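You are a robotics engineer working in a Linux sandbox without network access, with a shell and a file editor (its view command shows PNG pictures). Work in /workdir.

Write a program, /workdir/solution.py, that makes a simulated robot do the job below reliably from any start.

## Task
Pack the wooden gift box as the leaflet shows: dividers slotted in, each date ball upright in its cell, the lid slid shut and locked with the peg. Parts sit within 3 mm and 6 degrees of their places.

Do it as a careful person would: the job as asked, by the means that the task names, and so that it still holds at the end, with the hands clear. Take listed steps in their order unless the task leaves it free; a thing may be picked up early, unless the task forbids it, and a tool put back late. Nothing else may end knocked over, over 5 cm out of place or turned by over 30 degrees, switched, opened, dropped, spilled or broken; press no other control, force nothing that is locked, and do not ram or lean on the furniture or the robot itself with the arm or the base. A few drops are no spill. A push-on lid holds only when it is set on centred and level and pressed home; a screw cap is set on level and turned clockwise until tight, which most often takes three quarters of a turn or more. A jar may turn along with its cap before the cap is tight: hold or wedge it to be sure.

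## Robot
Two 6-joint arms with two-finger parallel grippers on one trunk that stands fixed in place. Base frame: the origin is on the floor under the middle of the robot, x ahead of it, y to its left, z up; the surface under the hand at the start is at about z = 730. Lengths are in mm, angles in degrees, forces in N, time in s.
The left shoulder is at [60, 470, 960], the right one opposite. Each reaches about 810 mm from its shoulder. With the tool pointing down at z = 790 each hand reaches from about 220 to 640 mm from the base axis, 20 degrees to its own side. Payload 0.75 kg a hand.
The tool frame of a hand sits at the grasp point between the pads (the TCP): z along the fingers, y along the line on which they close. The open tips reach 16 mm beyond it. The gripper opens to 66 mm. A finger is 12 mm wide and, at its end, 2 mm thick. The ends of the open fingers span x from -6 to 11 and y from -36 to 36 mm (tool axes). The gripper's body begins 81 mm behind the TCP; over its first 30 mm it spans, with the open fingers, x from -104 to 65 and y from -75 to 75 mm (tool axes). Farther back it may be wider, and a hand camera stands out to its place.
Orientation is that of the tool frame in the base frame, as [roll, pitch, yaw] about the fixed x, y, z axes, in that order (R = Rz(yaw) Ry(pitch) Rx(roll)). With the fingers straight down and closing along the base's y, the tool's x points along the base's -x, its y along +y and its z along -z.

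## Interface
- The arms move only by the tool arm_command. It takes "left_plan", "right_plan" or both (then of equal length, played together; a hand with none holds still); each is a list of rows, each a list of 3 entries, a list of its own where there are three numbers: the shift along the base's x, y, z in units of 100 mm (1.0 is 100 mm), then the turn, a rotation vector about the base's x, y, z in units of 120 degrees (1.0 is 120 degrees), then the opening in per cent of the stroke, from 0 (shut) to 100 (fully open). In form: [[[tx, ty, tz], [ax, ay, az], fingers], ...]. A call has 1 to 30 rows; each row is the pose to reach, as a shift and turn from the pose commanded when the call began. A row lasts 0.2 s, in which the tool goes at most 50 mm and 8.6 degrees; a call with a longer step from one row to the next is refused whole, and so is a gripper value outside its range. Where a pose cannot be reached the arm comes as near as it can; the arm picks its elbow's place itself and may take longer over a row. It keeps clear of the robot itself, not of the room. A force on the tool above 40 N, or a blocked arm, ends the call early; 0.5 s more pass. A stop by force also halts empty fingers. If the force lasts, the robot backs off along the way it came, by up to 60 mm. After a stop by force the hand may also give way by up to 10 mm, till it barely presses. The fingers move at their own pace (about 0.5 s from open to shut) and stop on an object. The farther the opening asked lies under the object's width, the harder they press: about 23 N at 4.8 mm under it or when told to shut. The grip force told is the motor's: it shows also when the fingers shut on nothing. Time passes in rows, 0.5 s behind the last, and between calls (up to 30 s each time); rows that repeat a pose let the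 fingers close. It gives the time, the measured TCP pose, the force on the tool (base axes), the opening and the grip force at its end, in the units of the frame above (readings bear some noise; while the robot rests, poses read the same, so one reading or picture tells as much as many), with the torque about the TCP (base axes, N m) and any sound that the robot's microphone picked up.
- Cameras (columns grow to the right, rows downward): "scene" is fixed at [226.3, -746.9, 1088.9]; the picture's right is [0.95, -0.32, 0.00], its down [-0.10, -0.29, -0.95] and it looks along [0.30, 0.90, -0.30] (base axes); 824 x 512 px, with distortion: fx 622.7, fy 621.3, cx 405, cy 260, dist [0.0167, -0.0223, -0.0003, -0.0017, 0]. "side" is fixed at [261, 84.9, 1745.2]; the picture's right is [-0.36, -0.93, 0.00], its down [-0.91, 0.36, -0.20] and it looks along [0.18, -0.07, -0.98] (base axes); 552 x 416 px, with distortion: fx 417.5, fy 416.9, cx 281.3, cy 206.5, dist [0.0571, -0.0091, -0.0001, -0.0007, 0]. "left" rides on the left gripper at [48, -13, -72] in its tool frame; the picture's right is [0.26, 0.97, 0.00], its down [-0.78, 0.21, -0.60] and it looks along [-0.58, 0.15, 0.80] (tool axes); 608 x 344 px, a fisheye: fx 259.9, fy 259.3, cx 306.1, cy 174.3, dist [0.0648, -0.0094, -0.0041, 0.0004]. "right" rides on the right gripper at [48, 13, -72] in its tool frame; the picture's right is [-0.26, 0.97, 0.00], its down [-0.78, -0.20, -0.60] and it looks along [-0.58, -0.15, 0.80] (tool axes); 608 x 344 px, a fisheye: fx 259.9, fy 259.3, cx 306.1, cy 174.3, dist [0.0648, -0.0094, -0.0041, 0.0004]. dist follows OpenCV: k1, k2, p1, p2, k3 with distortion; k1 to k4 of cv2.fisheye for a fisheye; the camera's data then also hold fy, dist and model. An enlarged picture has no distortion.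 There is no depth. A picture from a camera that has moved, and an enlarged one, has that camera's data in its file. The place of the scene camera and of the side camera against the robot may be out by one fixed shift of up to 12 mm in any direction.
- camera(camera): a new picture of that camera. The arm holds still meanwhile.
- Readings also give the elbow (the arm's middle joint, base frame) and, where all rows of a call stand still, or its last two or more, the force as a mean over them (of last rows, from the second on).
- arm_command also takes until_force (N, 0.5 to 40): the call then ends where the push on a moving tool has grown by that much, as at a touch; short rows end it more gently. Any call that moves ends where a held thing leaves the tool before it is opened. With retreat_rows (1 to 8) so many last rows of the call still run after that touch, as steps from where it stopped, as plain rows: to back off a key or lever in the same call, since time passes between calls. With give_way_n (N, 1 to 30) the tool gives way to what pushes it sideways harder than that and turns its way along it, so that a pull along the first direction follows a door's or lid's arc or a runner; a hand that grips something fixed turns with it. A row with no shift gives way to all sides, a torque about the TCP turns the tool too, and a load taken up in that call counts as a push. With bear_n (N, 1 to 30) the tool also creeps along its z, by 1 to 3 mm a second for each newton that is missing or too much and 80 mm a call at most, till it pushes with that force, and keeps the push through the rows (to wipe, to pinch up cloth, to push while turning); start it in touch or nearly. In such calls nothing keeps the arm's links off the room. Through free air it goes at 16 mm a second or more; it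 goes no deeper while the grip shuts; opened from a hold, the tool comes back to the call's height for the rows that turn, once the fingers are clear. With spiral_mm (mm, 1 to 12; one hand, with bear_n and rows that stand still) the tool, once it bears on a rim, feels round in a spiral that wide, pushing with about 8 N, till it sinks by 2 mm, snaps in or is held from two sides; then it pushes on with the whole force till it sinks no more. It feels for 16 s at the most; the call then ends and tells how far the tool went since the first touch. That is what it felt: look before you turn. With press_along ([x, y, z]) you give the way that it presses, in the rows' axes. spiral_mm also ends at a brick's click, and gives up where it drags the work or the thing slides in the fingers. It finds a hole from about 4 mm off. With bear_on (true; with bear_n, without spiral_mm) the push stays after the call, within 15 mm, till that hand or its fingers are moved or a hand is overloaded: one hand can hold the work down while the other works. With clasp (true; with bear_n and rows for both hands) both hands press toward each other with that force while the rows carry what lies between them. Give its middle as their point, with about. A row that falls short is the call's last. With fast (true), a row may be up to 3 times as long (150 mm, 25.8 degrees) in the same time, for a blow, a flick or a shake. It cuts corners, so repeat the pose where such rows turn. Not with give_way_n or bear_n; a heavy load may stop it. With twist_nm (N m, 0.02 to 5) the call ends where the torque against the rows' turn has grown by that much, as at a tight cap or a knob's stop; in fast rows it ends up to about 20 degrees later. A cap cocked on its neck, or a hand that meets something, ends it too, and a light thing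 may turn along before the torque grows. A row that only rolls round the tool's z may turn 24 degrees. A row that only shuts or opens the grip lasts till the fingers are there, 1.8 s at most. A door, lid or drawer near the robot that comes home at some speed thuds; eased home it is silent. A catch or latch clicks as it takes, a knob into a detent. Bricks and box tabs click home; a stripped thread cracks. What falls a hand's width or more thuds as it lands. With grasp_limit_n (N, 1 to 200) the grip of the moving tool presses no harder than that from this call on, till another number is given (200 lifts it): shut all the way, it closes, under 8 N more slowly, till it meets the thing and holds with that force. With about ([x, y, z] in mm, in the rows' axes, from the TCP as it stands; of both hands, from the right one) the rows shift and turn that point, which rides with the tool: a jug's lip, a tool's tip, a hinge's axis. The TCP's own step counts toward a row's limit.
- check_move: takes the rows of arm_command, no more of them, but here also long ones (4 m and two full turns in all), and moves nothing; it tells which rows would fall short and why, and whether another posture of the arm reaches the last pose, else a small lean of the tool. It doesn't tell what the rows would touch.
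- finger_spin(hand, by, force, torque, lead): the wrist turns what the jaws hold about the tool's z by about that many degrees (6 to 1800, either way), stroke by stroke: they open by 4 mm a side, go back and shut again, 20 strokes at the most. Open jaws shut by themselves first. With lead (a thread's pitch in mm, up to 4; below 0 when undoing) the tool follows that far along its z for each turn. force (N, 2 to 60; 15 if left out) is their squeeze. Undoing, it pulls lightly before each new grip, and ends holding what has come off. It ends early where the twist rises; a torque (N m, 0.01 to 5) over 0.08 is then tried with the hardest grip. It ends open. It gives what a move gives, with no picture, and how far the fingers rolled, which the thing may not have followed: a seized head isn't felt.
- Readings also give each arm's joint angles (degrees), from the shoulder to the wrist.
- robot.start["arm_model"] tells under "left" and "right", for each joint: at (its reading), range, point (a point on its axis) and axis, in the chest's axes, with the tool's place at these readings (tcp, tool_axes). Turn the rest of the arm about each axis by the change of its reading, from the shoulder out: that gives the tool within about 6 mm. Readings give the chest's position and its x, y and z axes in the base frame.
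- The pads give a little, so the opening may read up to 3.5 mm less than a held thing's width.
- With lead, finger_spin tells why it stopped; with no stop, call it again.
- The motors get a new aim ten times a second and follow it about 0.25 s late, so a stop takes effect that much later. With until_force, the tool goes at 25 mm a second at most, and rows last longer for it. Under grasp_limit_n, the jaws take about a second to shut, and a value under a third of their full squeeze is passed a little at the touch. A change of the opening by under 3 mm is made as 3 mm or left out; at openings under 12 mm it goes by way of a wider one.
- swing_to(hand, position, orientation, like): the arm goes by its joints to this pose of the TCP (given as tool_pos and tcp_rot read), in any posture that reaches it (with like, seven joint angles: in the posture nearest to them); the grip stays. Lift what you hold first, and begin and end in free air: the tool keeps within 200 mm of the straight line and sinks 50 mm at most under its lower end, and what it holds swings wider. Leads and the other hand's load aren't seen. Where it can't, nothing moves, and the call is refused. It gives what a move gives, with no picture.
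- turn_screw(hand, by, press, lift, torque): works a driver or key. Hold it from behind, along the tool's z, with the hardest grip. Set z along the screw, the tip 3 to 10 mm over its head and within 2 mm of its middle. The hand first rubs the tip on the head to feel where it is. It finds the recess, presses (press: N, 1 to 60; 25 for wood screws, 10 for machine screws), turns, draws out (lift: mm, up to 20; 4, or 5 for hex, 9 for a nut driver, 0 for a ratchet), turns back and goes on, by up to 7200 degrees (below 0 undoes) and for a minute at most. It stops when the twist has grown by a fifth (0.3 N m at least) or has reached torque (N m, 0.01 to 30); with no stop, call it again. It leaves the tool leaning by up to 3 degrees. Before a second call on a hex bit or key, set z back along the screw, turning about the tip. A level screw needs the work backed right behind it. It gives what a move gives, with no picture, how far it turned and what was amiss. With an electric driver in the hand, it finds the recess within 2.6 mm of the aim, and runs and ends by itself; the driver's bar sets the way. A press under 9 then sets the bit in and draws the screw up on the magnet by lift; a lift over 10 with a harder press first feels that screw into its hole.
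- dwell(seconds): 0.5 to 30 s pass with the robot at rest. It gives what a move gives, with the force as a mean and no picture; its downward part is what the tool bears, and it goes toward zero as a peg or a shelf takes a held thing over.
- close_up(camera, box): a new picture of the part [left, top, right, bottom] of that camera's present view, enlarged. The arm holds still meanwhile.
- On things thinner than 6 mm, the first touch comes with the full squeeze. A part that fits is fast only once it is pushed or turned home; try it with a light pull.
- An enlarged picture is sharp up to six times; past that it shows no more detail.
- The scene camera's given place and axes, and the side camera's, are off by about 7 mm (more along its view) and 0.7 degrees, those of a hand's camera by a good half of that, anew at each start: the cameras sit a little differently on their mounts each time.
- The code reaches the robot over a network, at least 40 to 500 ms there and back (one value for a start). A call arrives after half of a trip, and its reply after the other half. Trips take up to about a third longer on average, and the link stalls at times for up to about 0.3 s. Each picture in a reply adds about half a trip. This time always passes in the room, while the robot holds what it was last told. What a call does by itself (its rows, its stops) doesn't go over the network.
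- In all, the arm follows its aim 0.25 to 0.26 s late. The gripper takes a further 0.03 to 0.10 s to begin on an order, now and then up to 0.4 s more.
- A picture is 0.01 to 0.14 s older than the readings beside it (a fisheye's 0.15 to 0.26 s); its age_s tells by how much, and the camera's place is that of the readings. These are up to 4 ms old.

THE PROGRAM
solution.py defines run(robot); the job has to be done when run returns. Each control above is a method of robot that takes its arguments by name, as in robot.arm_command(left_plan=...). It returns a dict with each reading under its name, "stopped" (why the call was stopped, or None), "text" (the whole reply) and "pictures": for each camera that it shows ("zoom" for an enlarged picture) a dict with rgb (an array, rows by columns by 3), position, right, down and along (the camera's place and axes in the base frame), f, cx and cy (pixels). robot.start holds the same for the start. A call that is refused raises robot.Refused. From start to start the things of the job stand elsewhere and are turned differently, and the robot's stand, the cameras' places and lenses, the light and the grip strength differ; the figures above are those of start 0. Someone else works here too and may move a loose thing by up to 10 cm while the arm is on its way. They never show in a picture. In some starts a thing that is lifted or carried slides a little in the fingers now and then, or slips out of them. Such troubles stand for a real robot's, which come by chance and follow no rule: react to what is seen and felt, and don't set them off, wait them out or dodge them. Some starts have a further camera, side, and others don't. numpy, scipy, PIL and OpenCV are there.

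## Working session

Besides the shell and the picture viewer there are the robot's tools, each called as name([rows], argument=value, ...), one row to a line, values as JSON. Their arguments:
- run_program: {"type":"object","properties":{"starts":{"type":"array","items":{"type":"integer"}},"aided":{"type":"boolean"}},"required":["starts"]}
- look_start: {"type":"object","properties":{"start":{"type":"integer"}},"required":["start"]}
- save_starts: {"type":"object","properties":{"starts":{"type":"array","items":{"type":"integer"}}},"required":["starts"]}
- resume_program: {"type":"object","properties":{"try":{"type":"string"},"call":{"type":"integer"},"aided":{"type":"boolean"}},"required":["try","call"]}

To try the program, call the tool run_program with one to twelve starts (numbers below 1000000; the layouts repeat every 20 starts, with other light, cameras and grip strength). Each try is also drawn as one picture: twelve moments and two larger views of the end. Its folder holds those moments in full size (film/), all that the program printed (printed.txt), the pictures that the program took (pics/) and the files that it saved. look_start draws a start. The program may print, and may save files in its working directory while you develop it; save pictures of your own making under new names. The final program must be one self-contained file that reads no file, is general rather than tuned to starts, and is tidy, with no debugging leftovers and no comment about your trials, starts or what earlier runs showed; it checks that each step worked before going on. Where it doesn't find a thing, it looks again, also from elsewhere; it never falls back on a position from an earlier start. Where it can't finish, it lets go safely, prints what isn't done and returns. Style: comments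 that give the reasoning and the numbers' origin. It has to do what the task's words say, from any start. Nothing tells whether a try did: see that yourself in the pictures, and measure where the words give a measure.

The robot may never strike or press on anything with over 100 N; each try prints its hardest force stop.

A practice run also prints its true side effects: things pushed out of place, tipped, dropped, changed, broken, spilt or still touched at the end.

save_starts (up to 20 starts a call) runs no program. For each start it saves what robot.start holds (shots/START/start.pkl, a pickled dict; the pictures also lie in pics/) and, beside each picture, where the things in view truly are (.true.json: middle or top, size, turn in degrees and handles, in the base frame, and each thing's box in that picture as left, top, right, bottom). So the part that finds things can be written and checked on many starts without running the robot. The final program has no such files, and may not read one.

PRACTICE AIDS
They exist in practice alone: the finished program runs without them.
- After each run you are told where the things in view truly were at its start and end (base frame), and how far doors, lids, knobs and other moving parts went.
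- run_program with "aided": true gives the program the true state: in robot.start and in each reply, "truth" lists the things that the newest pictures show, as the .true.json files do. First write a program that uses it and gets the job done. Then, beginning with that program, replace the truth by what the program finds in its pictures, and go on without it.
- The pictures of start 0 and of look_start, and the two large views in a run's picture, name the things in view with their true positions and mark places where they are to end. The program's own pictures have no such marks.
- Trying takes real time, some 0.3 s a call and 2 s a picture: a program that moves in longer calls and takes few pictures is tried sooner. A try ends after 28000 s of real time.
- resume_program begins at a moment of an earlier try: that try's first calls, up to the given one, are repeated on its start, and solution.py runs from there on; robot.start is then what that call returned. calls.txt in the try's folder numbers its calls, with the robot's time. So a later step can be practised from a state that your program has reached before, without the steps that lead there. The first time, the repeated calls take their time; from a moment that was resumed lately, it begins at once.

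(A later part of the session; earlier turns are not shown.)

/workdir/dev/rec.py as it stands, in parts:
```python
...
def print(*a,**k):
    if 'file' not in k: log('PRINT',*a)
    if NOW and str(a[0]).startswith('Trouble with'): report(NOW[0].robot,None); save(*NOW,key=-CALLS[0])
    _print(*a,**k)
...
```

run_program(starts=[146,147,148,149,150,151,152,153,154,155,156,157])

```text
start 146: the program ran to its end; ended at 1205 s after 606 calls; force stops 0; side effects: none; picture: runs/062_start146/film.png
truly, at the start (base frame, mm): wooden gift box middle [495.0, 45.0, 757.0], turned -104.0 degrees; long divider middle [408.0, 321.0, 752.0], turned -93.0 degrees; short divider middle [344.0, 324.0, 752.0], turned -93.0 degrees; long divider middle [440.0, 319.0, 752.0], turned -93.0 degrees; short divider middle [376.0, 322.0, 752.0], turned -93.0 degrees; coconut date ball middle [455.0, -156.0, 756.0], turned -88.0 degrees; coconut date ball middle [458.0, -226.0, 756.0], turned -88.0 degrees; coconut date ball middle [460.0, -296.0, 756.0], turned -88.0 degrees; pistachio date ball middle [530.0, -154.0, 756.0], turned -88.0 degrees; pistachio date ball middle [533.0, -224.0, 756.0], turned -88.0 degrees; pistachio date ball middle [535.0, -294.0, 756.0], turned -88.0 degrees; cocoa date ball middle [605.0, -151.0, 756.0], turned -88.0 degrees; cocoa date ball middle [608.0, -221.0, 756.0], turned -88.0 degrees; cocoa date ball middle [610.0, -291.0, 756.0], turned -88.0 degrees; sliding window lid middle [559.0, 312.0, 757.0], turned -93.0 degrees; brass peg middle [396.0, -314.0, 760.0], turned -88.0 degrees
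truly, at the end (base frame, mm): wooden gift box middle [376.0, 32.0, 757.0], turned -88.0 degrees; long divider middle [403.0, 31.0, 748.0], turned -88.0 degrees; short divider middle [377.0, 0.0, 748.0], turned 2.0 degrees; long divider middle [350.0, 29.0, 748.0], turned -88.0 degrees; short divider middle [375.0, 60.0, 748.0], turned 2.0 degrees; coconut date ball middle [325.0, -31.0, 752.0], turned -86.0 degrees; coconut date ball middle [375.0, 30.0, 752.0], turned -118.0 degrees; coconut date ball middle [427.0, 92.0, 752.0], turned -100.0 degrees; pistachio date ball middle [430.0, 32.0, 752.0], turned -130.0 degrees; pistachio date ball middle [379.0, -28.0, 752.0], turned -23.0 degrees; pistachio date ball middle [320.0, 88.0, 752.0], turned -106.0 degrees; cocoa date ball middle [374.0, 90.0, 752.0], turned -77.0 degrees; cocoa date ball middle [323.0, 28.0, 752.0], turned -110.0 degrees; cocoa date ball middle [432.0, -27.0, 752.0], turned -144.0 degrees; sliding window lid middle [375.0, 35.0, 783.0], turned -88.0 degrees; brass peg middle [319.0, 125.0, 784.0], turned -86.0 degrees

start 147: the program ran to its end; ended at 1251 s after 686 calls; force stops 0; side effects: none; picture: runs/062_start147/film.png
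truly, at the start (base frame, mm): wooden gift box middle [497.0, 41.0, 757.0], turned -97.0 degrees; long divider middle [408.0, 309.0, 752.0], turned -96.0 degrees; short divider middle [344.0, 316.0, 752.0], turned -96.0 degrees; long divider middle [440.0, 306.0, 752.0], turned -96.0 degrees; short divider middle [376.0, 312.0, 752.0], turned -96.0 degrees; coconut date ball middle [438.0, -138.0, 756.0], turned -90.0 degrees; coconut date ball middle [437.0, -208.0, 756.0], turned -90.0 degrees; coconut date ball middle [436.0, -278.0, 756.0], turned -90.0 degrees; pistachio date ball middle [513.0, -138.0, 756.0], turned -90.0 degrees; pistachio date ball middle [512.0, -208.0, 756.0], turned -90.0 degrees; pistachio date ball middle [511.0, -278.0, 756.0], turned -90.0 degrees; cocoa date ball middle [588.0, -139.0, 756.0], turned -90.0 degrees; cocoa date ball middle [587.0, -209.0, 756.0], turned -90.0 degrees; cocoa date ball middle [586.0, -279.0, 756.0], turned -90.0 degrees; sliding window lid middle [558.0, 294.0, 757.0], turned -96.0 degrees; brass peg middle [371.0, -292.0, 760.0], turned -90.0 degrees
truly, at the end (base frame, mm): wooden gift box middle [374.0, 28.0, 757.0], turned -88.0 degrees; long divider middle [401.0, 26.0, 748.0], turned -88.0 degrees; short divider middle [373.0, 55.0, 748.0], turned 2.0 degrees; long divider middle [348.0, 25.0, 748.0], turned -88.0 degrees; short divider middle [375.0, -4.0, 748.0], turned 2.0 degrees; coconut date ball middle [323.0, -35.0, 752.0], turned -91.0 degrees; coconut date ball middle [375.0, 25.0, 752.0], turned -125.0 degrees; coconut date ball middle [427.0, 86.0, 752.0], turned -86.0 degrees; pistachio date ball middle [428.0, 27.0, 752.0], turned -136.0 degrees; pistachio date ball middle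 [377.0, -35.0, 752.0], turned -31.0 degrees; pistachio date ball middle [320.0, 83.0, 752.0], turned -103.0 degrees; cocoa date ball middle [373.0, 85.0, 752.0], turned -72.0 degrees; cocoa date ball middle [322.0, 24.0, 752.0], turned -115.0 degrees; cocoa date ball middle [430.0, -32.0, 752.0], turned -107.0 degrees; sliding window lid middle [374.0, 31.0, 783.0], turned -88.0 degrees; brass peg middle [318.0, 122.0, 784.0], turned -102.0 degrees

start 148: the program ran to its end; ended at 1343 s after 649 calls; force stops 0; side effects: none; picture: runs/062_start148/film.png
truly, at the start (base frame, mm): wooden gift box middle [532.0, 29.0, 757.0], turned -95.0 degrees; long divider middle [410.0, 295.0, 752.0], turned -96.0 degrees; short divider middle [346.0, 301.0, 752.0], turned -96.0 degrees; long divider middle [442.0, 291.0, 752.0], turned -96.0 degrees; short divider middle [378.0, 298.0, 752.0], turned -96.0 degrees; coconut date ball middle [418.0, -158.0, 756.0], turned -86.0 degrees; coconut date ball middle [424.0, -228.0, 756.0], turned -86.0 degrees; coconut date ball middle [429.0, -297.0, 756.0], turned -86.0 degrees; pistachio date ball middle [493.0, -152.0, 756.0], turned -86.0 degrees; pistachio date ball middle [499.0, -222.0, 756.0], turned -86.0 degrees; pistachio date ball middle [504.0, -292.0, 756.0], turned -86.0 degrees; cocoa date ball middle [568.0, -146.0, 756.0], turned -86.0 degrees; cocoa date ball middle [573.0, -216.0, 756.0], turned -86.0 degrees; cocoa date ball middle [579.0, -286.0, 756.0], turned -86.0 degrees; sliding window lid middle [560.0, 280.0, 757.0], turned -96.0 degrees; brass peg middle [366.0, -317.0, 760.0], turned -86.0 degrees
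truly, at the end (base frame, mm): wooden gift box middle [376.0, 31.0, 757.0], turned -88.0 degrees; long divider middle [402.0, 30.0, 748.0], turned -88.0 degrees; short divider middle [375.0, 58.0, 748.0], turned 2.0 degrees; long divider middle [349.0, 28.0, 748.0], turned -88.0 degrees; short divider middle [377.0, -1.0, 748.0], turned 2.0 degrees; coconut date ball middle [326.0, -31.0, 752.0], turned -85.0 degrees; coconut date ball middle [378.0, 29.0, 752.0], turned -117.0 degrees; coconut date ball middle [427.0, 88.0, 752.0], turned -99.0 degrees; pistachio date ball middle [429.0, 30.0, 752.0], turned -130.0 degrees; pistachio date ball middle [377.0, -29.0, 752.0], turned -23.0 degrees; pistachio date ball middle [320.0, 85.0, 752.0], turned -85.0 degrees; cocoa date ball middle [373.0, 87.0, 752.0], turned -76.0 degrees; cocoa date ball middle [323.0, 26.0, 752.0], turned -106.0 degrees; cocoa date ball middle [431.0, -27.0, 752.0], turned -142.0 degrees; sliding window lid middle [376.0, 34.0, 783.0], turned -88.0 degrees; brass peg middle [319.0, 125.0, 784.0], turned -88.0 degrees
Trouble with a short divider: the short divider isn't seen where it should be.

start 149: the program ran to its end; ended at 931 s after 652 calls; force stops 0; side effects: none; picture: runs/062_start149/film.png
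truly, at the start (base frame, mm): wooden gift box middle [474.0, 68.0, 757.0], turned -94.0 degrees; long divider middle [402.0, 326.0, 752.0], turned -93.0 degrees; short divider middle [338.0, 329.0, 752.0], turned -93.0 degrees; long divider middle [434.0, 324.0, 752.0], turned -93.0 degrees; short divider middle [370.0, 327.0, 752.0], turned -93.0 degrees; coconut date ball middle [438.0, -146.0, 756.0], turned -88.0 degrees; coconut date ball middle [440.0, -216.0, 756.0], turned -88.0 degrees; coconut date ball middle [442.0, -286.0, 756.0], turned -88.0 degrees; pistachio date ball middle [513.0, -144.0, 756.0], turned -88.0 degrees; pistachio date ball middle [515.0, -214.0, 756.0], turned -88.0 degrees; pistachio date ball middle [517.0, -284.0, 756.0], turned -88.0 degrees; cocoa date ball middle [588.0, -142.0, 756.0], turned -88.0 degrees; cocoa date ball middle [590.0, -212.0, 756.0], turned -88.0 degrees; cocoa date ball middle [592.0, -282.0, 756.0], turned -88.0 degrees; sliding window lid middle [552.0, 318.0, 757.0], turned -93.0 degrees; brass peg middle [377.0, -303.0, 760.0], turned -88.0 degrees
truly, at the end (base frame, mm): wooden gift box middle [378.0, 25.0, 757.0], turned -89.0 degrees; long divider middle [404.0, 22.0, 748.0], turned -89.0 degrees; short divider middle [378.0, 52.0, 748.0], turned 1.0 degrees; long divider middle [352.0, 21.0, 748.0], turned -89.0 degrees; short divider middle [378.0, -8.0, 748.0], turned 1.0 degrees; coconut date ball middle [326.0, -38.0, 752.0], turned -89.0 degrees; coconut date ball middle [378.0, 23.0, 752.0], turned -127.0 degrees; coconut date ball middle [431.0, 82.0, 752.0], turned -104.0 degrees; pistachio date ball middle [432.0, 24.0, 752.0], turned -128.0 degrees; pistachio date ball middle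 [380.0, -37.0, 752.0], turned -27.0 degrees; pistachio date ball middle [324.0, 81.0, 752.0], turned -85.0 degrees; cocoa date ball middle [378.0, 81.0, 752.0], turned -90.0 degrees; cocoa date ball middle [326.0, 21.0, 752.0], turned -107.0 degrees; cocoa date ball middle [432.0, -36.0, 752.0], turned -146.0 degrees; sliding window lid middle [378.0, 27.0, 783.0], turned -89.0 degrees; brass peg middle [323.0, 119.0, 784.0], turned -93.0 degrees

start 150: the program ran to its end; ended at 1123 s after 633 calls; force stops 0; side effects: none; picture: runs/062_start150/film.png
truly, at the start (base frame, mm): wooden gift box middle [537.0, 31.0, 757.0], turned -93.0 degrees; long divider middle [408.0, 307.0, 752.0], turned -89.0 degrees; short divider middle [344.0, 306.0, 752.0], turned -89.0 degrees; long divider middle [440.0, 307.0, 752.0], turned -89.0 degrees; short divider middle [376.0, 306.0, 752.0], turned -89.0 degrees; coconut date ball middle [450.0, -134.0, 756.0], turned -92.0 degrees; coconut date ball middle [448.0, -204.0, 756.0], turned -92.0 degrees; coconut date ball middle [446.0, -274.0, 756.0], turned -92.0 degrees; pistachio date ball middle [525.0, -136.0, 756.0], turned -92.0 degrees; pistachio date ball middle [523.0, -206.0, 756.0], turned -92.0 degrees; pistachio date ball middle [521.0, -276.0, 756.0], turned -92.0 degrees; cocoa date ball middle [600.0, -138.0, 756.0], turned -92.0 degrees; cocoa date ball middle [598.0, -208.0, 756.0], turned -92.0 degrees; cocoa date ball middle [596.0, -278.0, 756.0], turned -92.0 degrees; sliding window lid middle [559.0, 309.0, 757.0], turned -89.0 degrees; brass peg middle [380.0, -287.0, 760.0], turned -92.0 degrees
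truly, at the end (base frame, mm): wooden gift box middle [370.0, 27.0, 757.0], turned -89.0 degrees; long divider middle [343.0, 25.0, 748.0], turned -89.0 degrees; short divider middle [370.0, -5.0, 748.0], turned 1.0 degrees; long divider middle [396.0, 25.0, 748.0], turned -89.0 degrees; short divider middle [369.0, 54.0, 748.0], turned 1.0 degrees; coconut date ball middle [318.0, -34.0, 752.0], turned -92.0 degrees; coconut date ball middle [371.0, 25.0, 752.0], turned -126.0 degrees; coconut date ball middle [422.0, 84.0, 752.0], turned -88.0 degrees; pistachio date ball middle [422.0, 26.0, 752.0], turned -137.0 degrees; pistachio date ball middle [370.0, -34.0, 752.0], turned -30.0 degrees; pistachio date ball middle [315.0, 81.0, 752.0], turned -108.0 degrees; cocoa date ball middle [370.0, 84.0, 752.0], turned -83.0 degrees; cocoa date ball middle [317.0, 25.0, 752.0], turned -114.0 degrees; cocoa date ball middle [424.0, -33.0, 752.0], turned -111.0 degrees; sliding window lid middle [370.0, 30.0, 783.0], turned -89.0 degrees; brass peg middle [315.0, 122.0, 784.0], turned -109.0 degrees

start 151: the program ran to its end; ended at 997 s after 543 calls; force stops 0; side effects: none; picture: runs/062_start151/film.png
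truly, at the start (base frame, mm): wooden gift box middle [479.0, 31.0, 757.0], turned -81.0 degrees; long divider middle [410.0, 318.0, 752.0], turned -92.0 degrees; short divider middle [346.0, 319.0, 752.0], turned -92.0 degrees; long divider middle [442.0, 317.0, 752.0], turned -92.0 degrees; short divider middle [378.0, 319.0, 752.0], turned -92.0 degrees; coconut date ball middle [449.0, -156.0, 756.0], turned -90.0 degrees; coconut date ball middle [449.0, -226.0, 756.0], turned -90.0 degrees; coconut date ball middle [449.0, -296.0, 756.0], turned -90.0 degrees; pistachio date ball middle [524.0, -156.0, 756.0], turned -90.0 degrees; pistachio date ball middle [524.0, -226.0, 756.0], turned -90.0 degrees; pistachio date ball middle [524.0, -296.0, 756.0], turned -90.0 degrees; cocoa date ball middle [599.0, -156.0, 756.0], turned -90.0 degrees; cocoa date ball middle [599.0, -226.0, 756.0], turned -90.0 degrees; cocoa date ball middle [599.0, -296.0, 756.0], turned -90.0 degrees; sliding window lid middle [561.0, 314.0, 757.0], turned -92.0 degrees; brass peg middle [384.0, -311.0, 760.0], turned -90.0 degrees
truly, at the end (base frame, mm): wooden gift box middle [376.0, 32.0, 757.0], turned -89.0 degrees; long divider middle [403.0, 30.0, 748.0], turned -89.0 degrees; short divider middle [377.0, 1.0, 748.0], turned 1.0 degrees; long divider middle [350.0, 29.0, 748.0], turned -89.0 degrees; short divider middle [375.0, 60.0, 748.0], turned 1.0 degrees; coconut date ball middle [324.0, -29.0, 752.0], turned -89.0 degrees; coconut date ball middle [378.0, 30.0, 752.0], turned -121.0 degrees; coconut date ball middle [430.0, 90.0, 752.0], turned -104.0 degrees; pistachio date ball middle [430.0, 32.0, 752.0], turned -123.0 degrees; pistachio date ball middle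 [377.0, -30.0, 752.0], turned -27.0 degrees; pistachio date ball middle [322.0, 88.0, 752.0], turned -107.0 degrees; cocoa date ball middle [375.0, 89.0, 752.0], turned -90.0 degrees; cocoa date ball middle [323.0, 29.0, 752.0], turned -112.0 degrees; cocoa date ball middle [431.0, -29.0, 752.0], turned -147.0 degrees; sliding window lid middle [376.0, 35.0, 783.0], turned -89.0 degrees; brass peg middle [321.0, 127.0, 784.0], turned -98.0 degrees

start 152: the program ran to its end; ended at 1010 s after 645 calls; force stops 0; side effects: none; picture: runs/062_start152/film.png
truly, at the start (base frame, mm): wooden gift box middle [529.0, 31.0, 757.0], turned -92.0 degrees; long divider middle [411.0, 269.0, 752.0], turned -89.0 degrees; short divider middle [347.0, 267.0, 752.0], turned -89.0 degrees; long divider middle [443.0, 269.0, 752.0], turned -89.0 degrees; short divider middle [379.0, 268.0, 752.0], turned -89.0 degrees; coconut date ball middle [450.0, -142.0, 756.0], turned -93.0 degrees; coconut date ball middle [447.0, -212.0, 756.0], turned -93.0 degrees; coconut date ball middle [444.0, -282.0, 756.0], turned -93.0 degrees; pistachio date ball middle [525.0, -145.0, 756.0], turned -93.0 degrees; pistachio date ball middle [522.0, -215.0, 756.0], turned -93.0 degrees; pistachio date ball middle [519.0, -285.0, 756.0], turned -93.0 degrees; cocoa date ball middle [600.0, -149.0, 756.0], turned -93.0 degrees; cocoa date ball middle [597.0, -219.0, 756.0], turned -93.0 degrees; cocoa date ball middle [594.0, -288.0, 756.0], turned -93.0 degrees; sliding window lid middle [562.0, 272.0, 757.0], turned -89.0 degrees; brass peg middle [378.0, -294.0, 760.0], turned -93.0 degrees
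truly, at the end (base frame, mm): wooden gift box middle [380.0, 25.0, 757.0], turned -88.0 degrees; long divider middle [406.0, 23.0, 748.0], turned -88.0 degrees; short divider middle [379.0, 51.0, 748.0], turned 2.0 degrees; long divider middle [354.0, 22.0, 748.0], turned -89.0 degrees; short divider middle [381.0, -8.0, 748.0], turned 2.0 degrees; coconut date ball middle [330.0, -36.0, 752.0], turned -92.0 degrees; coconut date ball middle [381.0, 23.0, 752.0], turned -126.0 degrees; coconut date ball middle [433.0, 83.0, 752.0], turned -107.0 degrees; pistachio date ball middle [435.0, 25.0, 752.0], turned -138.0 degrees; pistachio date ball middle [381.0, -38.0, 752.0], turned -30.0 degrees; pistachio date ball middle [326.0, 80.0, 752.0], turned -94.0 degrees; cocoa date ball middle [380.0, 82.0, 752.0], turned -92.0 degrees; cocoa date ball middle [329.0, 20.0, 752.0], turned -116.0 degrees; cocoa date ball middle [436.0, -35.0, 752.0], turned -149.0 degrees; sliding window lid middle [380.0, 28.0, 783.0], turned -88.0 degrees; brass peg middle [324.0, 119.0, 784.0], turned -102.0 degrees

start 153: the program ran to its end; ended at 1033 s after 659 calls; force stops 0; side effects: none; picture: runs/062_start153/film.png
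truly, at the start (base frame, mm): wooden gift box middle [519.0, 34.0, 757.0], turned -99.0 degrees; long divider middle [408.0, 298.0, 752.0], turned -92.0 degrees; short divider middle [344.0, 300.0, 752.0], turned -92.0 degrees; long divider middle [440.0, 297.0, 752.0], turned -92.0 degrees; short divider middle [376.0, 299.0, 752.0], turned -92.0 degrees; coconut date ball middle [447.0, -157.0, 756.0], turned -86.0 degrees; coconut date ball middle [452.0, -227.0, 756.0], turned -86.0 degrees; coconut date ball middle [458.0, -297.0, 756.0], turned -86.0 degrees; pistachio date ball middle [522.0, -152.0, 756.0], turned -86.0 degrees; pistachio date ball middle [527.0, -221.0, 756.0], turned -86.0 degrees; pistachio date ball middle [533.0, -291.0, 756.0], turned -86.0 degrees; cocoa date ball middle [596.0, -146.0, 756.0], turned -86.0 degrees; cocoa date ball middle [602.0, -216.0, 756.0], turned -86.0 degrees; cocoa date ball middle [607.0, -285.0, 756.0], turned -86.0 degrees; sliding window lid middle [559.0, 295.0, 757.0], turned -92.0 degrees; brass peg middle [394.0, -317.0, 760.0], turned -86.0 degrees
truly, at the end (base frame, mm): wooden gift box middle [380.0, 26.0, 757.0], turned -90.0 degrees; long divider middle [354.0, 24.0, 748.0], turned -90.0 degrees; short divider middle [380.0, 53.0, 748.0], turned 0.0 degrees; long divider middle [407.0, 24.0, 748.0], turned -90.0 degrees; short divider middle [380.0, -6.0, 748.0], turned 0.0 degrees; coconut date ball middle [327.0, -35.0, 752.0], turned -85.0 degrees; coconut date ball middle [380.0, 24.0, 752.0], turned -116.0 degrees; coconut date ball middle [434.0, 83.0, 752.0], turned -80.0 degrees; pistachio date ball middle [432.0, 25.0, 752.0], turned -130.0 degrees; pistachio date ball middle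 [381.0, -35.0, 752.0], turned -23.0 degrees; pistachio date ball middle [326.0, 82.0, 752.0], turned -86.0 degrees; cocoa date ball middle [382.0, 83.0, 752.0], turned -77.0 degrees; cocoa date ball middle [328.0, 24.0, 752.0], turned -110.0 degrees; cocoa date ball middle [432.0, -35.0, 752.0], turned -145.0 degrees; sliding window lid middle [380.0, 29.0, 783.0], turned -90.0 degrees; brass peg middle [327.0, 122.0, 784.0], turned -82.0 degrees

start 154: the program ran to its end; ended at 948 s after 633 calls; force stops 0; side effects: none; picture: runs/062_start154/film.png
truly, at the start (base frame, mm): wooden gift box middle [522.0, 66.0, 757.0], turned -80.0 degrees; long divider middle [408.0, 326.0, 752.0], turned -91.0 degrees; short divider middle [344.0, 327.0, 752.0], turned -91.0 degrees; long divider middle [440.0, 326.0, 752.0], turned -91.0 degrees; short divider middle [376.0, 327.0, 752.0], turned -91.0 degrees; coconut date ball middle [439.0, -135.0, 756.0], turned -93.0 degrees; coconut date ball middle [435.0, -205.0, 756.0], turned -93.0 degrees; coconut date ball middle [432.0, -274.0, 756.0], turned -93.0 degrees; pistachio date ball middle [514.0, -139.0, 756.0], turned -93.0 degrees; pistachio date ball middle [510.0, -208.0, 756.0], turned -93.0 degrees; pistachio date ball middle [507.0, -278.0, 756.0], turned -93.0 degrees; cocoa date ball middle [589.0, -143.0, 756.0], turned -93.0 degrees; cocoa date ball middle [585.0, -212.0, 756.0], turned -93.0 degrees; cocoa date ball middle [582.0, -282.0, 756.0], turned -93.0 degrees; sliding window lid middle [559.0, 325.0, 757.0], turned -91.0 degrees; brass peg middle [366.0, -286.0, 760.0], turned -93.0 degrees
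truly, at the end (base frame, mm): wooden gift box middle [372.0, 28.0, 757.0], turned -88.0 degrees; long divider middle [398.0, 26.0, 748.0], turned -88.0 degrees; short divider middle [373.0, -4.0, 748.0], turned 2.0 degrees; long divider middle [345.0, 24.0, 748.0], turned -88.0 degrees; short divider middle [370.0, 55.0, 748.0], turned 2.0 degrees; coconut date ball middle [321.0, -35.0, 752.0], turned -93.0 degrees; coconut date ball middle [373.0, 25.0, 752.0], turned -125.0 degrees; coconut date ball middle [423.0, 86.0, 752.0], turned -87.0 degrees; pistachio date ball middle [425.0, 28.0, 752.0], turned -126.0 degrees; pistachio date ball middle [374.0, -33.0, 752.0], turned -32.0 degrees; pistachio date ball middle [315.0, 81.0, 752.0], turned -92.0 degrees; cocoa date ball middle [370.0, 85.0, 752.0], turned -92.0 degrees; cocoa date ball middle [319.0, 23.0, 752.0], turned -117.0 degrees; cocoa date ball middle [427.0, -32.0, 752.0], turned -149.0 degrees; sliding window lid middle [371.0, 31.0, 783.0], turned -87.0 degrees; brass peg middle [315.0, 121.0, 784.0], turned -100.0 degrees
Trouble with a pistachio ball: the right arm was stopped: the pistachio ball has slipped out.

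start 155: the program ran to its end; ended at 1142 s after 722 calls; force stops 0; side effects: none; picture: runs/062_start155/film.png
truly, at the start (base frame, mm): wooden gift box middle [539.0, 28.0, 757.0], turned -100.0 degrees; long divider middle [404.0, 316.0, 752.0], turned -87.0 degrees; short divider middle [340.0, 313.0, 752.0], turned -87.0 degrees; long divider middle [436.0, 317.0, 752.0], turned -87.0 degrees; short divider middle [372.0, 314.0, 752.0], turned -87.0 degrees; coconut date ball middle [426.0, -152.0, 756.0], turned -90.0 degrees; coconut date ball middle [426.0, -222.0, 756.0], turned -90.0 degrees; coconut date ball middle [426.0, -292.0, 756.0], turned -90.0 degrees; pistachio date ball middle [501.0, -152.0, 756.0], turned -90.0 degrees; pistachio date ball middle [501.0, -222.0, 756.0], turned -90.0 degrees; pistachio date ball middle [501.0, -292.0, 756.0], turned -90.0 degrees; cocoa date ball middle [576.0, -153.0, 756.0], turned -90.0 degrees; cocoa date ball middle [576.0, -223.0, 756.0], turned -90.0 degrees; cocoa date ball middle [576.0, -293.0, 756.0], turned -90.0 degrees; sliding window lid middle [555.0, 323.0, 757.0], turned -87.0 degrees; brass peg middle [361.0, -307.0, 760.0], turned -90.0 degrees
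truly, at the end (base frame, mm): wooden gift box middle [378.0, 34.0, 757.0], turned -88.0 degrees; long divider middle [405.0, 32.0, 748.0], turned -88.0 degrees; short divider middle [377.0, 60.0, 748.0], turned 2.0 degrees; long divider middle [352.0, 30.0, 748.0], turned -88.0 degrees; short divider middle [379.0, 2.0, 748.0], turned 2.0 degrees; coconut date ball middle [329.0, -30.0, 752.0], turned -91.0 degrees; coconut date ball middle [380.0, 32.0, 752.0], turned -126.0 degrees; coconut date ball middle [428.0, 93.0, 752.0], turned -105.0 degrees; pistachio date ball middle [430.0, 34.0, 752.0], turned -132.0 degrees; pistachio date ball middle [381.0, -28.0, 752.0], turned -29.0 degrees; pistachio date ball middle [323.0, 89.0, 752.0], turned -90.0 degrees; cocoa date ball middle [377.0, 90.0, 752.0], turned -81.0 degrees; cocoa date ball middle [326.0, 29.0, 752.0], turned -114.0 degrees; cocoa date ball middle [434.0, -25.0, 752.0], turned -147.0 degrees; sliding window lid middle [378.0, 37.0, 783.0], turned -88.0 degrees; brass peg middle [321.0, 127.0, 784.0], turned -115.0 degrees

start 156: the program ran to its end; ended at 1199 s after 678 calls; force stops 0; side effects: none; picture: runs/062_start156/film.png
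truly, at the start (base frame, mm): wooden gift box middle [509.0, 62.0, 757.0], turned -96.0 degrees; long divider middle [412.0, 311.0, 752.0], turned -88.0 degrees; short divider middle [348.0, 308.0, 752.0], turned -88.0 degrees; long divider middle [444.0, 312.0, 752.0], turned -88.0 degrees; short divider middle [380.0, 309.0, 752.0], turned -88.0 degrees; coconut date ball middle [436.0, -146.0, 756.0], turned -92.0 degrees; coconut date ball middle [433.0, -216.0, 756.0], turned -92.0 degrees; coconut date ball middle [431.0, -286.0, 756.0], turned -92.0 degrees; pistachio date ball middle [511.0, -148.0, 756.0], turned -92.0 degrees; pistachio date ball middle [508.0, -218.0, 756.0], turned -92.0 degrees; pistachio date ball middle [506.0, -288.0, 756.0], turned -92.0 degrees; cocoa date ball middle [586.0, -151.0, 756.0], turned -92.0 degrees; cocoa date ball middle [583.0, -221.0, 756.0], turned -92.0 degrees; cocoa date ball middle [581.0, -291.0, 756.0], turned -92.0 degrees; sliding window lid middle [563.0, 318.0, 757.0], turned -88.0 degrees; brass peg middle [365.0, -298.0, 760.0], turned -92.0 degrees
truly, at the end (base frame, mm): wooden gift box middle [396.0, -36.0, 757.0], turned -73.0 degrees; long divider middle [423.0, -30.0, 748.0], turned -73.0 degrees; short divider middle [406.0, -66.0, 748.0], turned 17.0 degrees; long divider middle [371.0, -45.0, 748.0], turned -73.0 degrees; short divider middle [389.0, -10.0, 748.0], turned 17.0 degrees; coconut date ball middle [397.0, -37.0, 752.0], turned -117.0 degrees; coconut date ball middle [432.0, 35.0, 752.0], turned -99.0 degrees; coconut date ball middle [363.0, -109.0, 752.0], turned -72.0 degrees; pistachio date ball middle [448.0, -22.0, 752.0], turned -120.0 degrees; pistachio date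 ball middle [414.0, -93.0, 752.0], turned -15.0 degrees; pistachio date ball middle [329.0, 4.0, 752.0], turned -88.0 degrees; cocoa date ball middle [381.0, 18.0, 752.0], turned -67.0 degrees; cocoa date ball middle [346.0, -53.0, 752.0], turned -101.0 degrees; cocoa date ball middle [466.0, -79.0, 752.0], turned -94.0 degrees; sliding window lid middle [395.0, -33.0, 783.0], turned -73.0 degrees; brass peg middle [318.0, 41.0, 784.0], turned -87.0 degrees

start 157: the program ran to its end; ended at 1307 s after 718 calls; force stops 0; side effects: none; picture: runs/062_start157/film.png
truly, at the start (base frame, mm): wooden gift box middle [497.0, 79.0, 757.0], turned -91.0 degrees; long divider middle [403.0, 326.0, 752.0], turned -90.0 degrees; short divider middle [339.0, 326.0, 752.0], turned -90.0 degrees; long divider middle [435.0, 326.0, 752.0], turned -90.0 degrees; short divider middle [371.0, 326.0, 752.0], turned -90.0 degrees; coconut date ball middle [426.0, -156.0, 756.0], turned -91.0 degrees; coconut date ball middle [425.0, -226.0, 756.0], turned -91.0 degrees; coconut date ball middle [424.0, -296.0, 756.0], turned -91.0 degrees; pistachio date ball middle [501.0, -157.0, 756.0], turned -91.0 degrees; pistachio date ball middle [500.0, -227.0, 756.0], turned -91.0 degrees; pistachio date ball middle [499.0, -297.0, 756.0], turned -91.0 degrees; cocoa date ball middle [576.0, -158.0, 756.0], turned -91.0 degrees; cocoa date ball middle [575.0, -228.0, 756.0], turned -91.0 degrees; cocoa date ball middle [574.0, -298.0, 756.0], turned -91.0 degrees; sliding window lid middle [554.0, 326.0, 757.0], turned -90.0 degrees; brass peg middle [359.0, -310.0, 760.0], turned -91.0 degrees
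truly, at the end (base frame, mm): wooden gift box middle [377.0, 28.0, 757.0], turned -87.0 degrees; long divider middle [404.0, 27.0, 748.0], turned -87.0 degrees; short divider middle [376.0, 56.0, 748.0], turned 3.0 degrees; long divider middle [351.0, 25.0, 748.0], turned -87.0 degrees; short divider middle [379.0, -4.0, 748.0], turned 3.0 degrees; coconut date ball middle [327.0, -36.0, 752.0], turned -90.0 degrees; coconut date ball middle [377.0, 26.0, 752.0], turned -128.0 degrees; coconut date ball middle [428.0, 88.0, 752.0], turned -105.0 degrees; pistachio date ball middle [432.0, 28.0, 752.0], turned -134.0 degrees; pistachio date ball middle [379.0, -33.0, 752.0], turned -27.0 degrees; pistachio date ball middle [321.0, 81.0, 752.0], turned -100.0 degrees; cocoa date ball middle [375.0, 85.0, 752.0], turned -81.0 degrees; cocoa date ball middle [324.0, 23.0, 752.0], turned -114.0 degrees; cocoa date ball middle [434.0, -31.0, 752.0], turned -107.0 degrees; sliding window lid middle [377.0, 31.0, 783.0], turned -87.0 degrees; brass peg middle [320.0, 122.0, 784.0], turned -102.0 degrees
```

```bash
cd /workdir && cat >> dev/final_more.txt <<'E'
146 376 32 -88 403 31 377 0 350 29 375 60 325 -31 375 30 427 92 430 32 379 -28 320 88 374 90 323 28 432 -27 375 35 319 125
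147 374 28 -88 401 26 373 55 348 25 375 -4 323 -35 375 25 427 86 428 27 377 -35 320 83 373 85 322 24 430 -32 374 31 318 122
148 376 31 -88 402 30 375 58 349 28 377 -1 326 -31 378 29 427 88 429 30 377 -29 320 85 373 87 323 26 431 -27 376 34 319 125
149 378 25 -89 404 22 378 52 352 21 378 -8 326 -38 378 23 431 82 432 24 380 -37 324 81 378 81 326 21 432 -36 378 27 323 119
150 370 27 -89 343 25 370 -5 396 25 369 54 318 -34 371 25 422 84 422 26 370 -34 315 81 370 84 317 25 424 -33 370 30 315 122
151 376 32 -89 403 30 377 1 350 29 375 60 324 -29 378 30 430 90 430 32 377 -30 322 88 375 89 323 29 431 -29 376 35 321 127
152 380 25 -88 406 23 379 51 354 22 381 -8 330 -36 381 23 433 83 435 25 381 -38 326 80 380 82 329 20 436 -35 380 28 324 119
153 380 26 -90 354 24 380 53 407 24 380 -6 327 -35 380 24 434 83 432 25 381 -35 326 82 382 83 328 24 432 -35 380 29 327 122
154 372 28 -88 398 26 373 -4 345 24 370 55 321 -35 373 25 423 86 425 28 374 -33 315 81 370 85 319 23 427 -32 371 31 315 121
155 378 34 -88 405 32 377 60 352 30 379 2 329 -30 380 32 428 93 430 34 381 -28 323 89 377 90 326 29 434 -25 378 37 321 127
156 396 -36 -73 423 -30 406 -66 371 -45 389 -10 397 -37 432 35 363 -109 448 -22 414 -93 329 4 381 18 346 -53 466 -79 395 -33 318 41
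157 377 28 -87 404 27 376 56 351 25 379 -4 327 -36 377 26 428 88 432 28 379 -33 321 81 375 85 324 23 434 -31 377 31 320 122
E
python3 dev/final.py | tail -12; tail -32 runs/062_start156/calls.txt | tr '\n' ';'; ls runs/062_start156/film
```

```text
146 dividers 0.8  balls max 1.7 mean 1.0  lid 1.0  peg 0.6
147 dividers 0.5  balls max 1.8 mean 0.9  lid 0.0  peg 0.2
148 dividers 0.5  balls max 2.2 mean 1.3  lid 0.4  peg 0.3
149 dividers 0.7  balls max 1.5 mean 0.9  lid 0.5  peg 0.2
150 dividers 0.7  balls max 2.1 mean 1.1  lid 0.4  peg 0.1
151 dividers 0.9  balls max 2.0 mean 1.0  lid 0.4  peg 0.2
152 dividers 0.7  balls max 2.6 mean 1.7  lid 0.3  peg 0.4
153 dividers 0.5  balls max 1.8 mean 1.0  lid 0.3  peg 0.2
154 dividers 0.7  balls max 2.0 mean 0.8  lid 0.6  peg 0.3
155 dividers 0.6  balls max 2.0 mean 1.2  lid 0.3  peg 0.2
156 dividers 0.9  balls max 1.6 mean 1.0  lid 0.6  peg 0.3
157 dividers 0.6  balls max 1.7 mean 0.9  lid 0.4  peg 0.6
647 1151.0 s arm_command;648 1152.6 s arm_command;649 1154.3 s arm_command;650 1156.0 s arm_command;651 1156.3 s close_up;652 1158.2 s arm_command;653 1160.7 s arm_command;654 1161.0 s close_up;655 1166.2 s arm_command;656 1167.9 s arm_command;657 1169.5 s arm_command;658 1171.1 s arm_command;659 1171.5 s close_up;660 1172.1 s close_up;661 1174.4 s arm_command;662 1174.8 s close_up;663 1175.4 s close_up;664 1177.3 s arm_command;665 1177.6 s close_up;666 1178.2 s close_up;667 1181.0 s arm_command;668 1181.3 s close_up;669 1182.0 s close_up;670 1184.2 s arm_command;671 1184.5 s close_up;672 1185.1 s close_up;673 1187.1 s arm_command;674 1189.0 s arm_command;675 1191.2 s arm_command;676 1191.6 s close_up;677 1195.2 s arm_command;678 1199.1 s arm_command;00_0s.png
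01_41s.png
02_92s.png
03_129s.png
04_182s.png
05_287s.png
06_400s.png
07_622s.png
08_728s.png
09_852s.png
10_1055s.png
11_1199s.png
```

View /workdir/runs/062_start156/film.png

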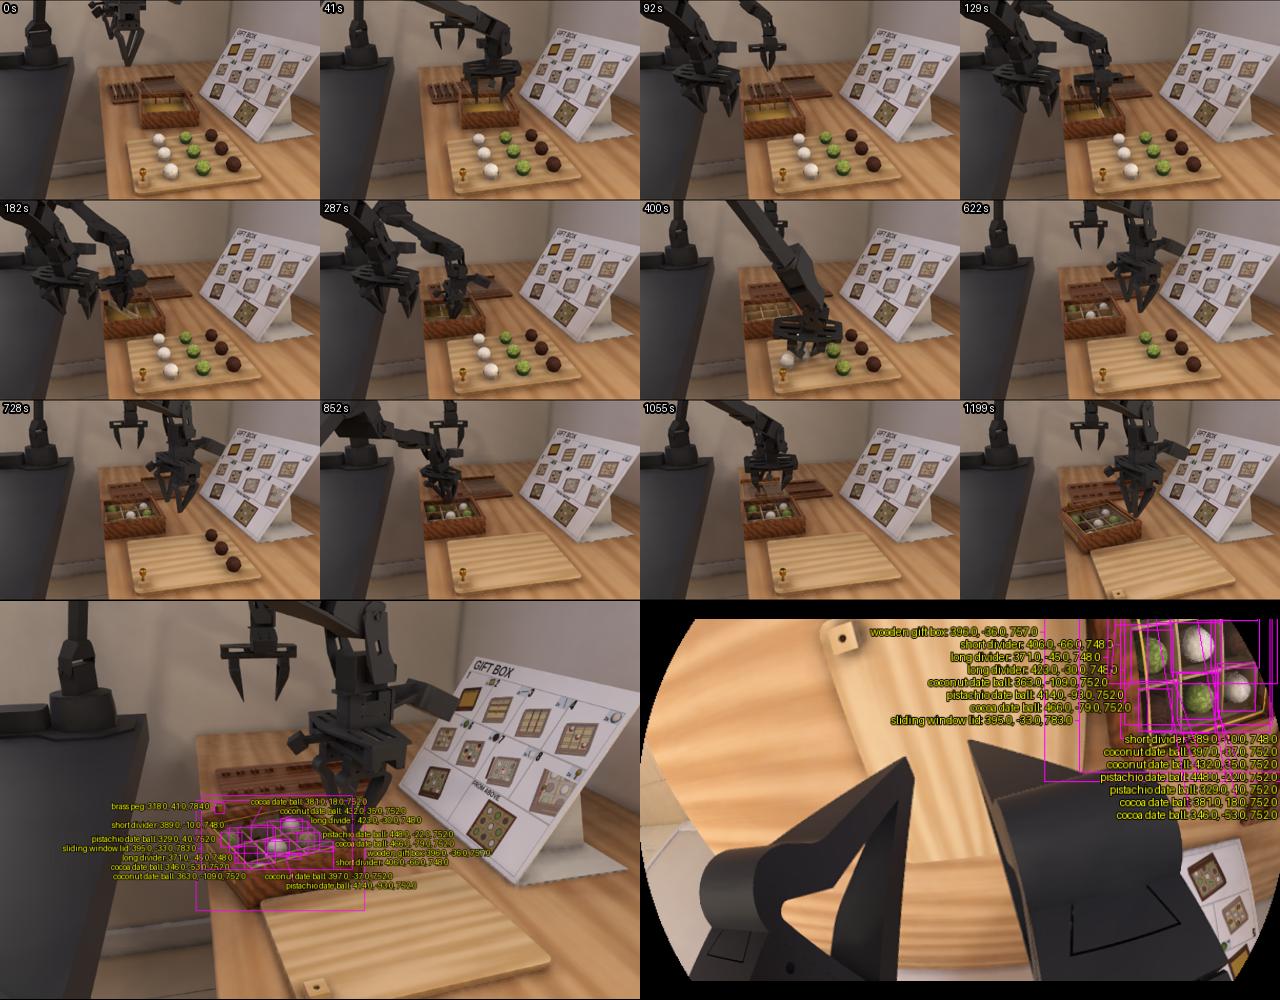

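```bash
cd /workdir && awk '$2>1050' runs/062_start156/calls.txt | awk '{printf "%s %s %s;",$1,$2,substr($4,1,3)}'; echo; python3 - <<'E'
import glob,os,cv2,json,numpy as np
d='/workdir/runs/062_start156'
F=sorted(glob.glob(d+'/pics/*.png'),key=lambda f:int(os.path.basename(f).split('_')[0]))[-20:]
ims=[]
for f in F:
    j=json.load(open(f.replace('.png','.json'))); print(os.path.basename(f),np.round(j['position']),end='; ')
    im=cv2.imread(f); im=cv2.resize(im,(300,300),interpolation=cv2.INTER_AREA); im=np.clip(im*1.3,0,255).astype(np.uint8); cv2.putText(im,os.path.basename(f)[:3],(5,22),0,.7,(255,255,255),2); ims.append(im)
cv2.imwrite('/workdir/pics/m.png',np.vstack([np.hstack(ims[i:i+5]) for i in range(0,20,5)]))
E
```

```text
600 1050.2 clo;601 1052.5 arm;602 1052.8 clo;603 1054.9 arm;604 1055.2 clo;605 1057.5 arm;606 1057.8 clo;607 1060.8 arm;608 1061.1 clo;609 1064.8 arm;610 1065.1 clo;611 1068.3 arm;612 1068.6 clo;613 1071.1 arm;614 1071.5 clo;615 1074.8 arm;616 1075.1 clo;617 1079.2 arm;618 1079.5 clo;619 1083.1 arm;620 1083.6 clo;621 1087.2 arm;622 1087.5 clo;623 1090.7 arm;624 1091.0 clo;625 1093.2 arm;626 1095.2 arm;627 1097.5 arm;628 1097.9 clo;629 1100.8 arm;630 1103.5 arm;631 1105.5 arm;632 1107.8 arm;633 1114.7 arm;634 1116.3 arm;635 1118.5 arm;636 1124.4 arm;637 1126.7 arm;638 1128.9 arm;639 1129.2 clo;640 1133.1 arm;641 1138.5 arm;642 1138.9 cam;643 1144.8 arm;644 1145.1 clo;645 1147.7 arm;646 1149.3 arm;647 1151.0 arm;648 1152.6 arm;649 1154.3 arm;650 1156.0 arm;651 1156.3 clo;652 1158.2 arm;653 1160.7 arm;654 1161.0 clo;655 1166.2 arm;656 1167.9 arm;657 1169.5 arm;658 1171.1 arm;659 1171.5 clo;660 1172.1 clo;661 1174.4 arm;662 1174.8 clo;663 1175.4 clo;664 1177.3 arm;665 1177.6 clo;666 1178.2 clo;667 1181.0 arm;668 1181.3 clo;669 1182.0 clo;670 1184.2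 arm;671 1184.5 clo;672 1185.1 clo;673 1187.1 arm;674 1189.0 arm;675 1191.2 arm;676 1191.6 clo;677 1195.2 arm;678 1199.1 arm;
678_zoom.png [374. -59. 905.]; 680_zoom.png [374. -59. 905.]; 682_zoom.png [374. -59. 905.]; 686_zoom.png [ 415. -137.  917.]; 698_zoom.png [ 416. -135.  920.]; 701_right.png [ 322. -298.  966.]; 703_zoom.png [ 342. -414.  874.]; 710_zoom.png [ 346. -415.  825.]; 713_zoom.png [ 349. -414.  897.]; 718_zoom.png [240. 256. 878.]; 719_zoom.png [276. -19. 904.]; 722_zoom.png [240. 256. 878.]; 723_zoom.png [276. -21. 890.]; 725_zoom.png [240. 256. 878.]; 726_zoom.png [275. -20. 890.]; 728_zoom.png [240. 256. 878.]; 729_zoom.png [275. -19. 877.]; 731_zoom.png [240. 256. 878.]; 732_zoom.png [275. -19. 871.]; 736_zoom.png [240. 256. 878.]; 
```

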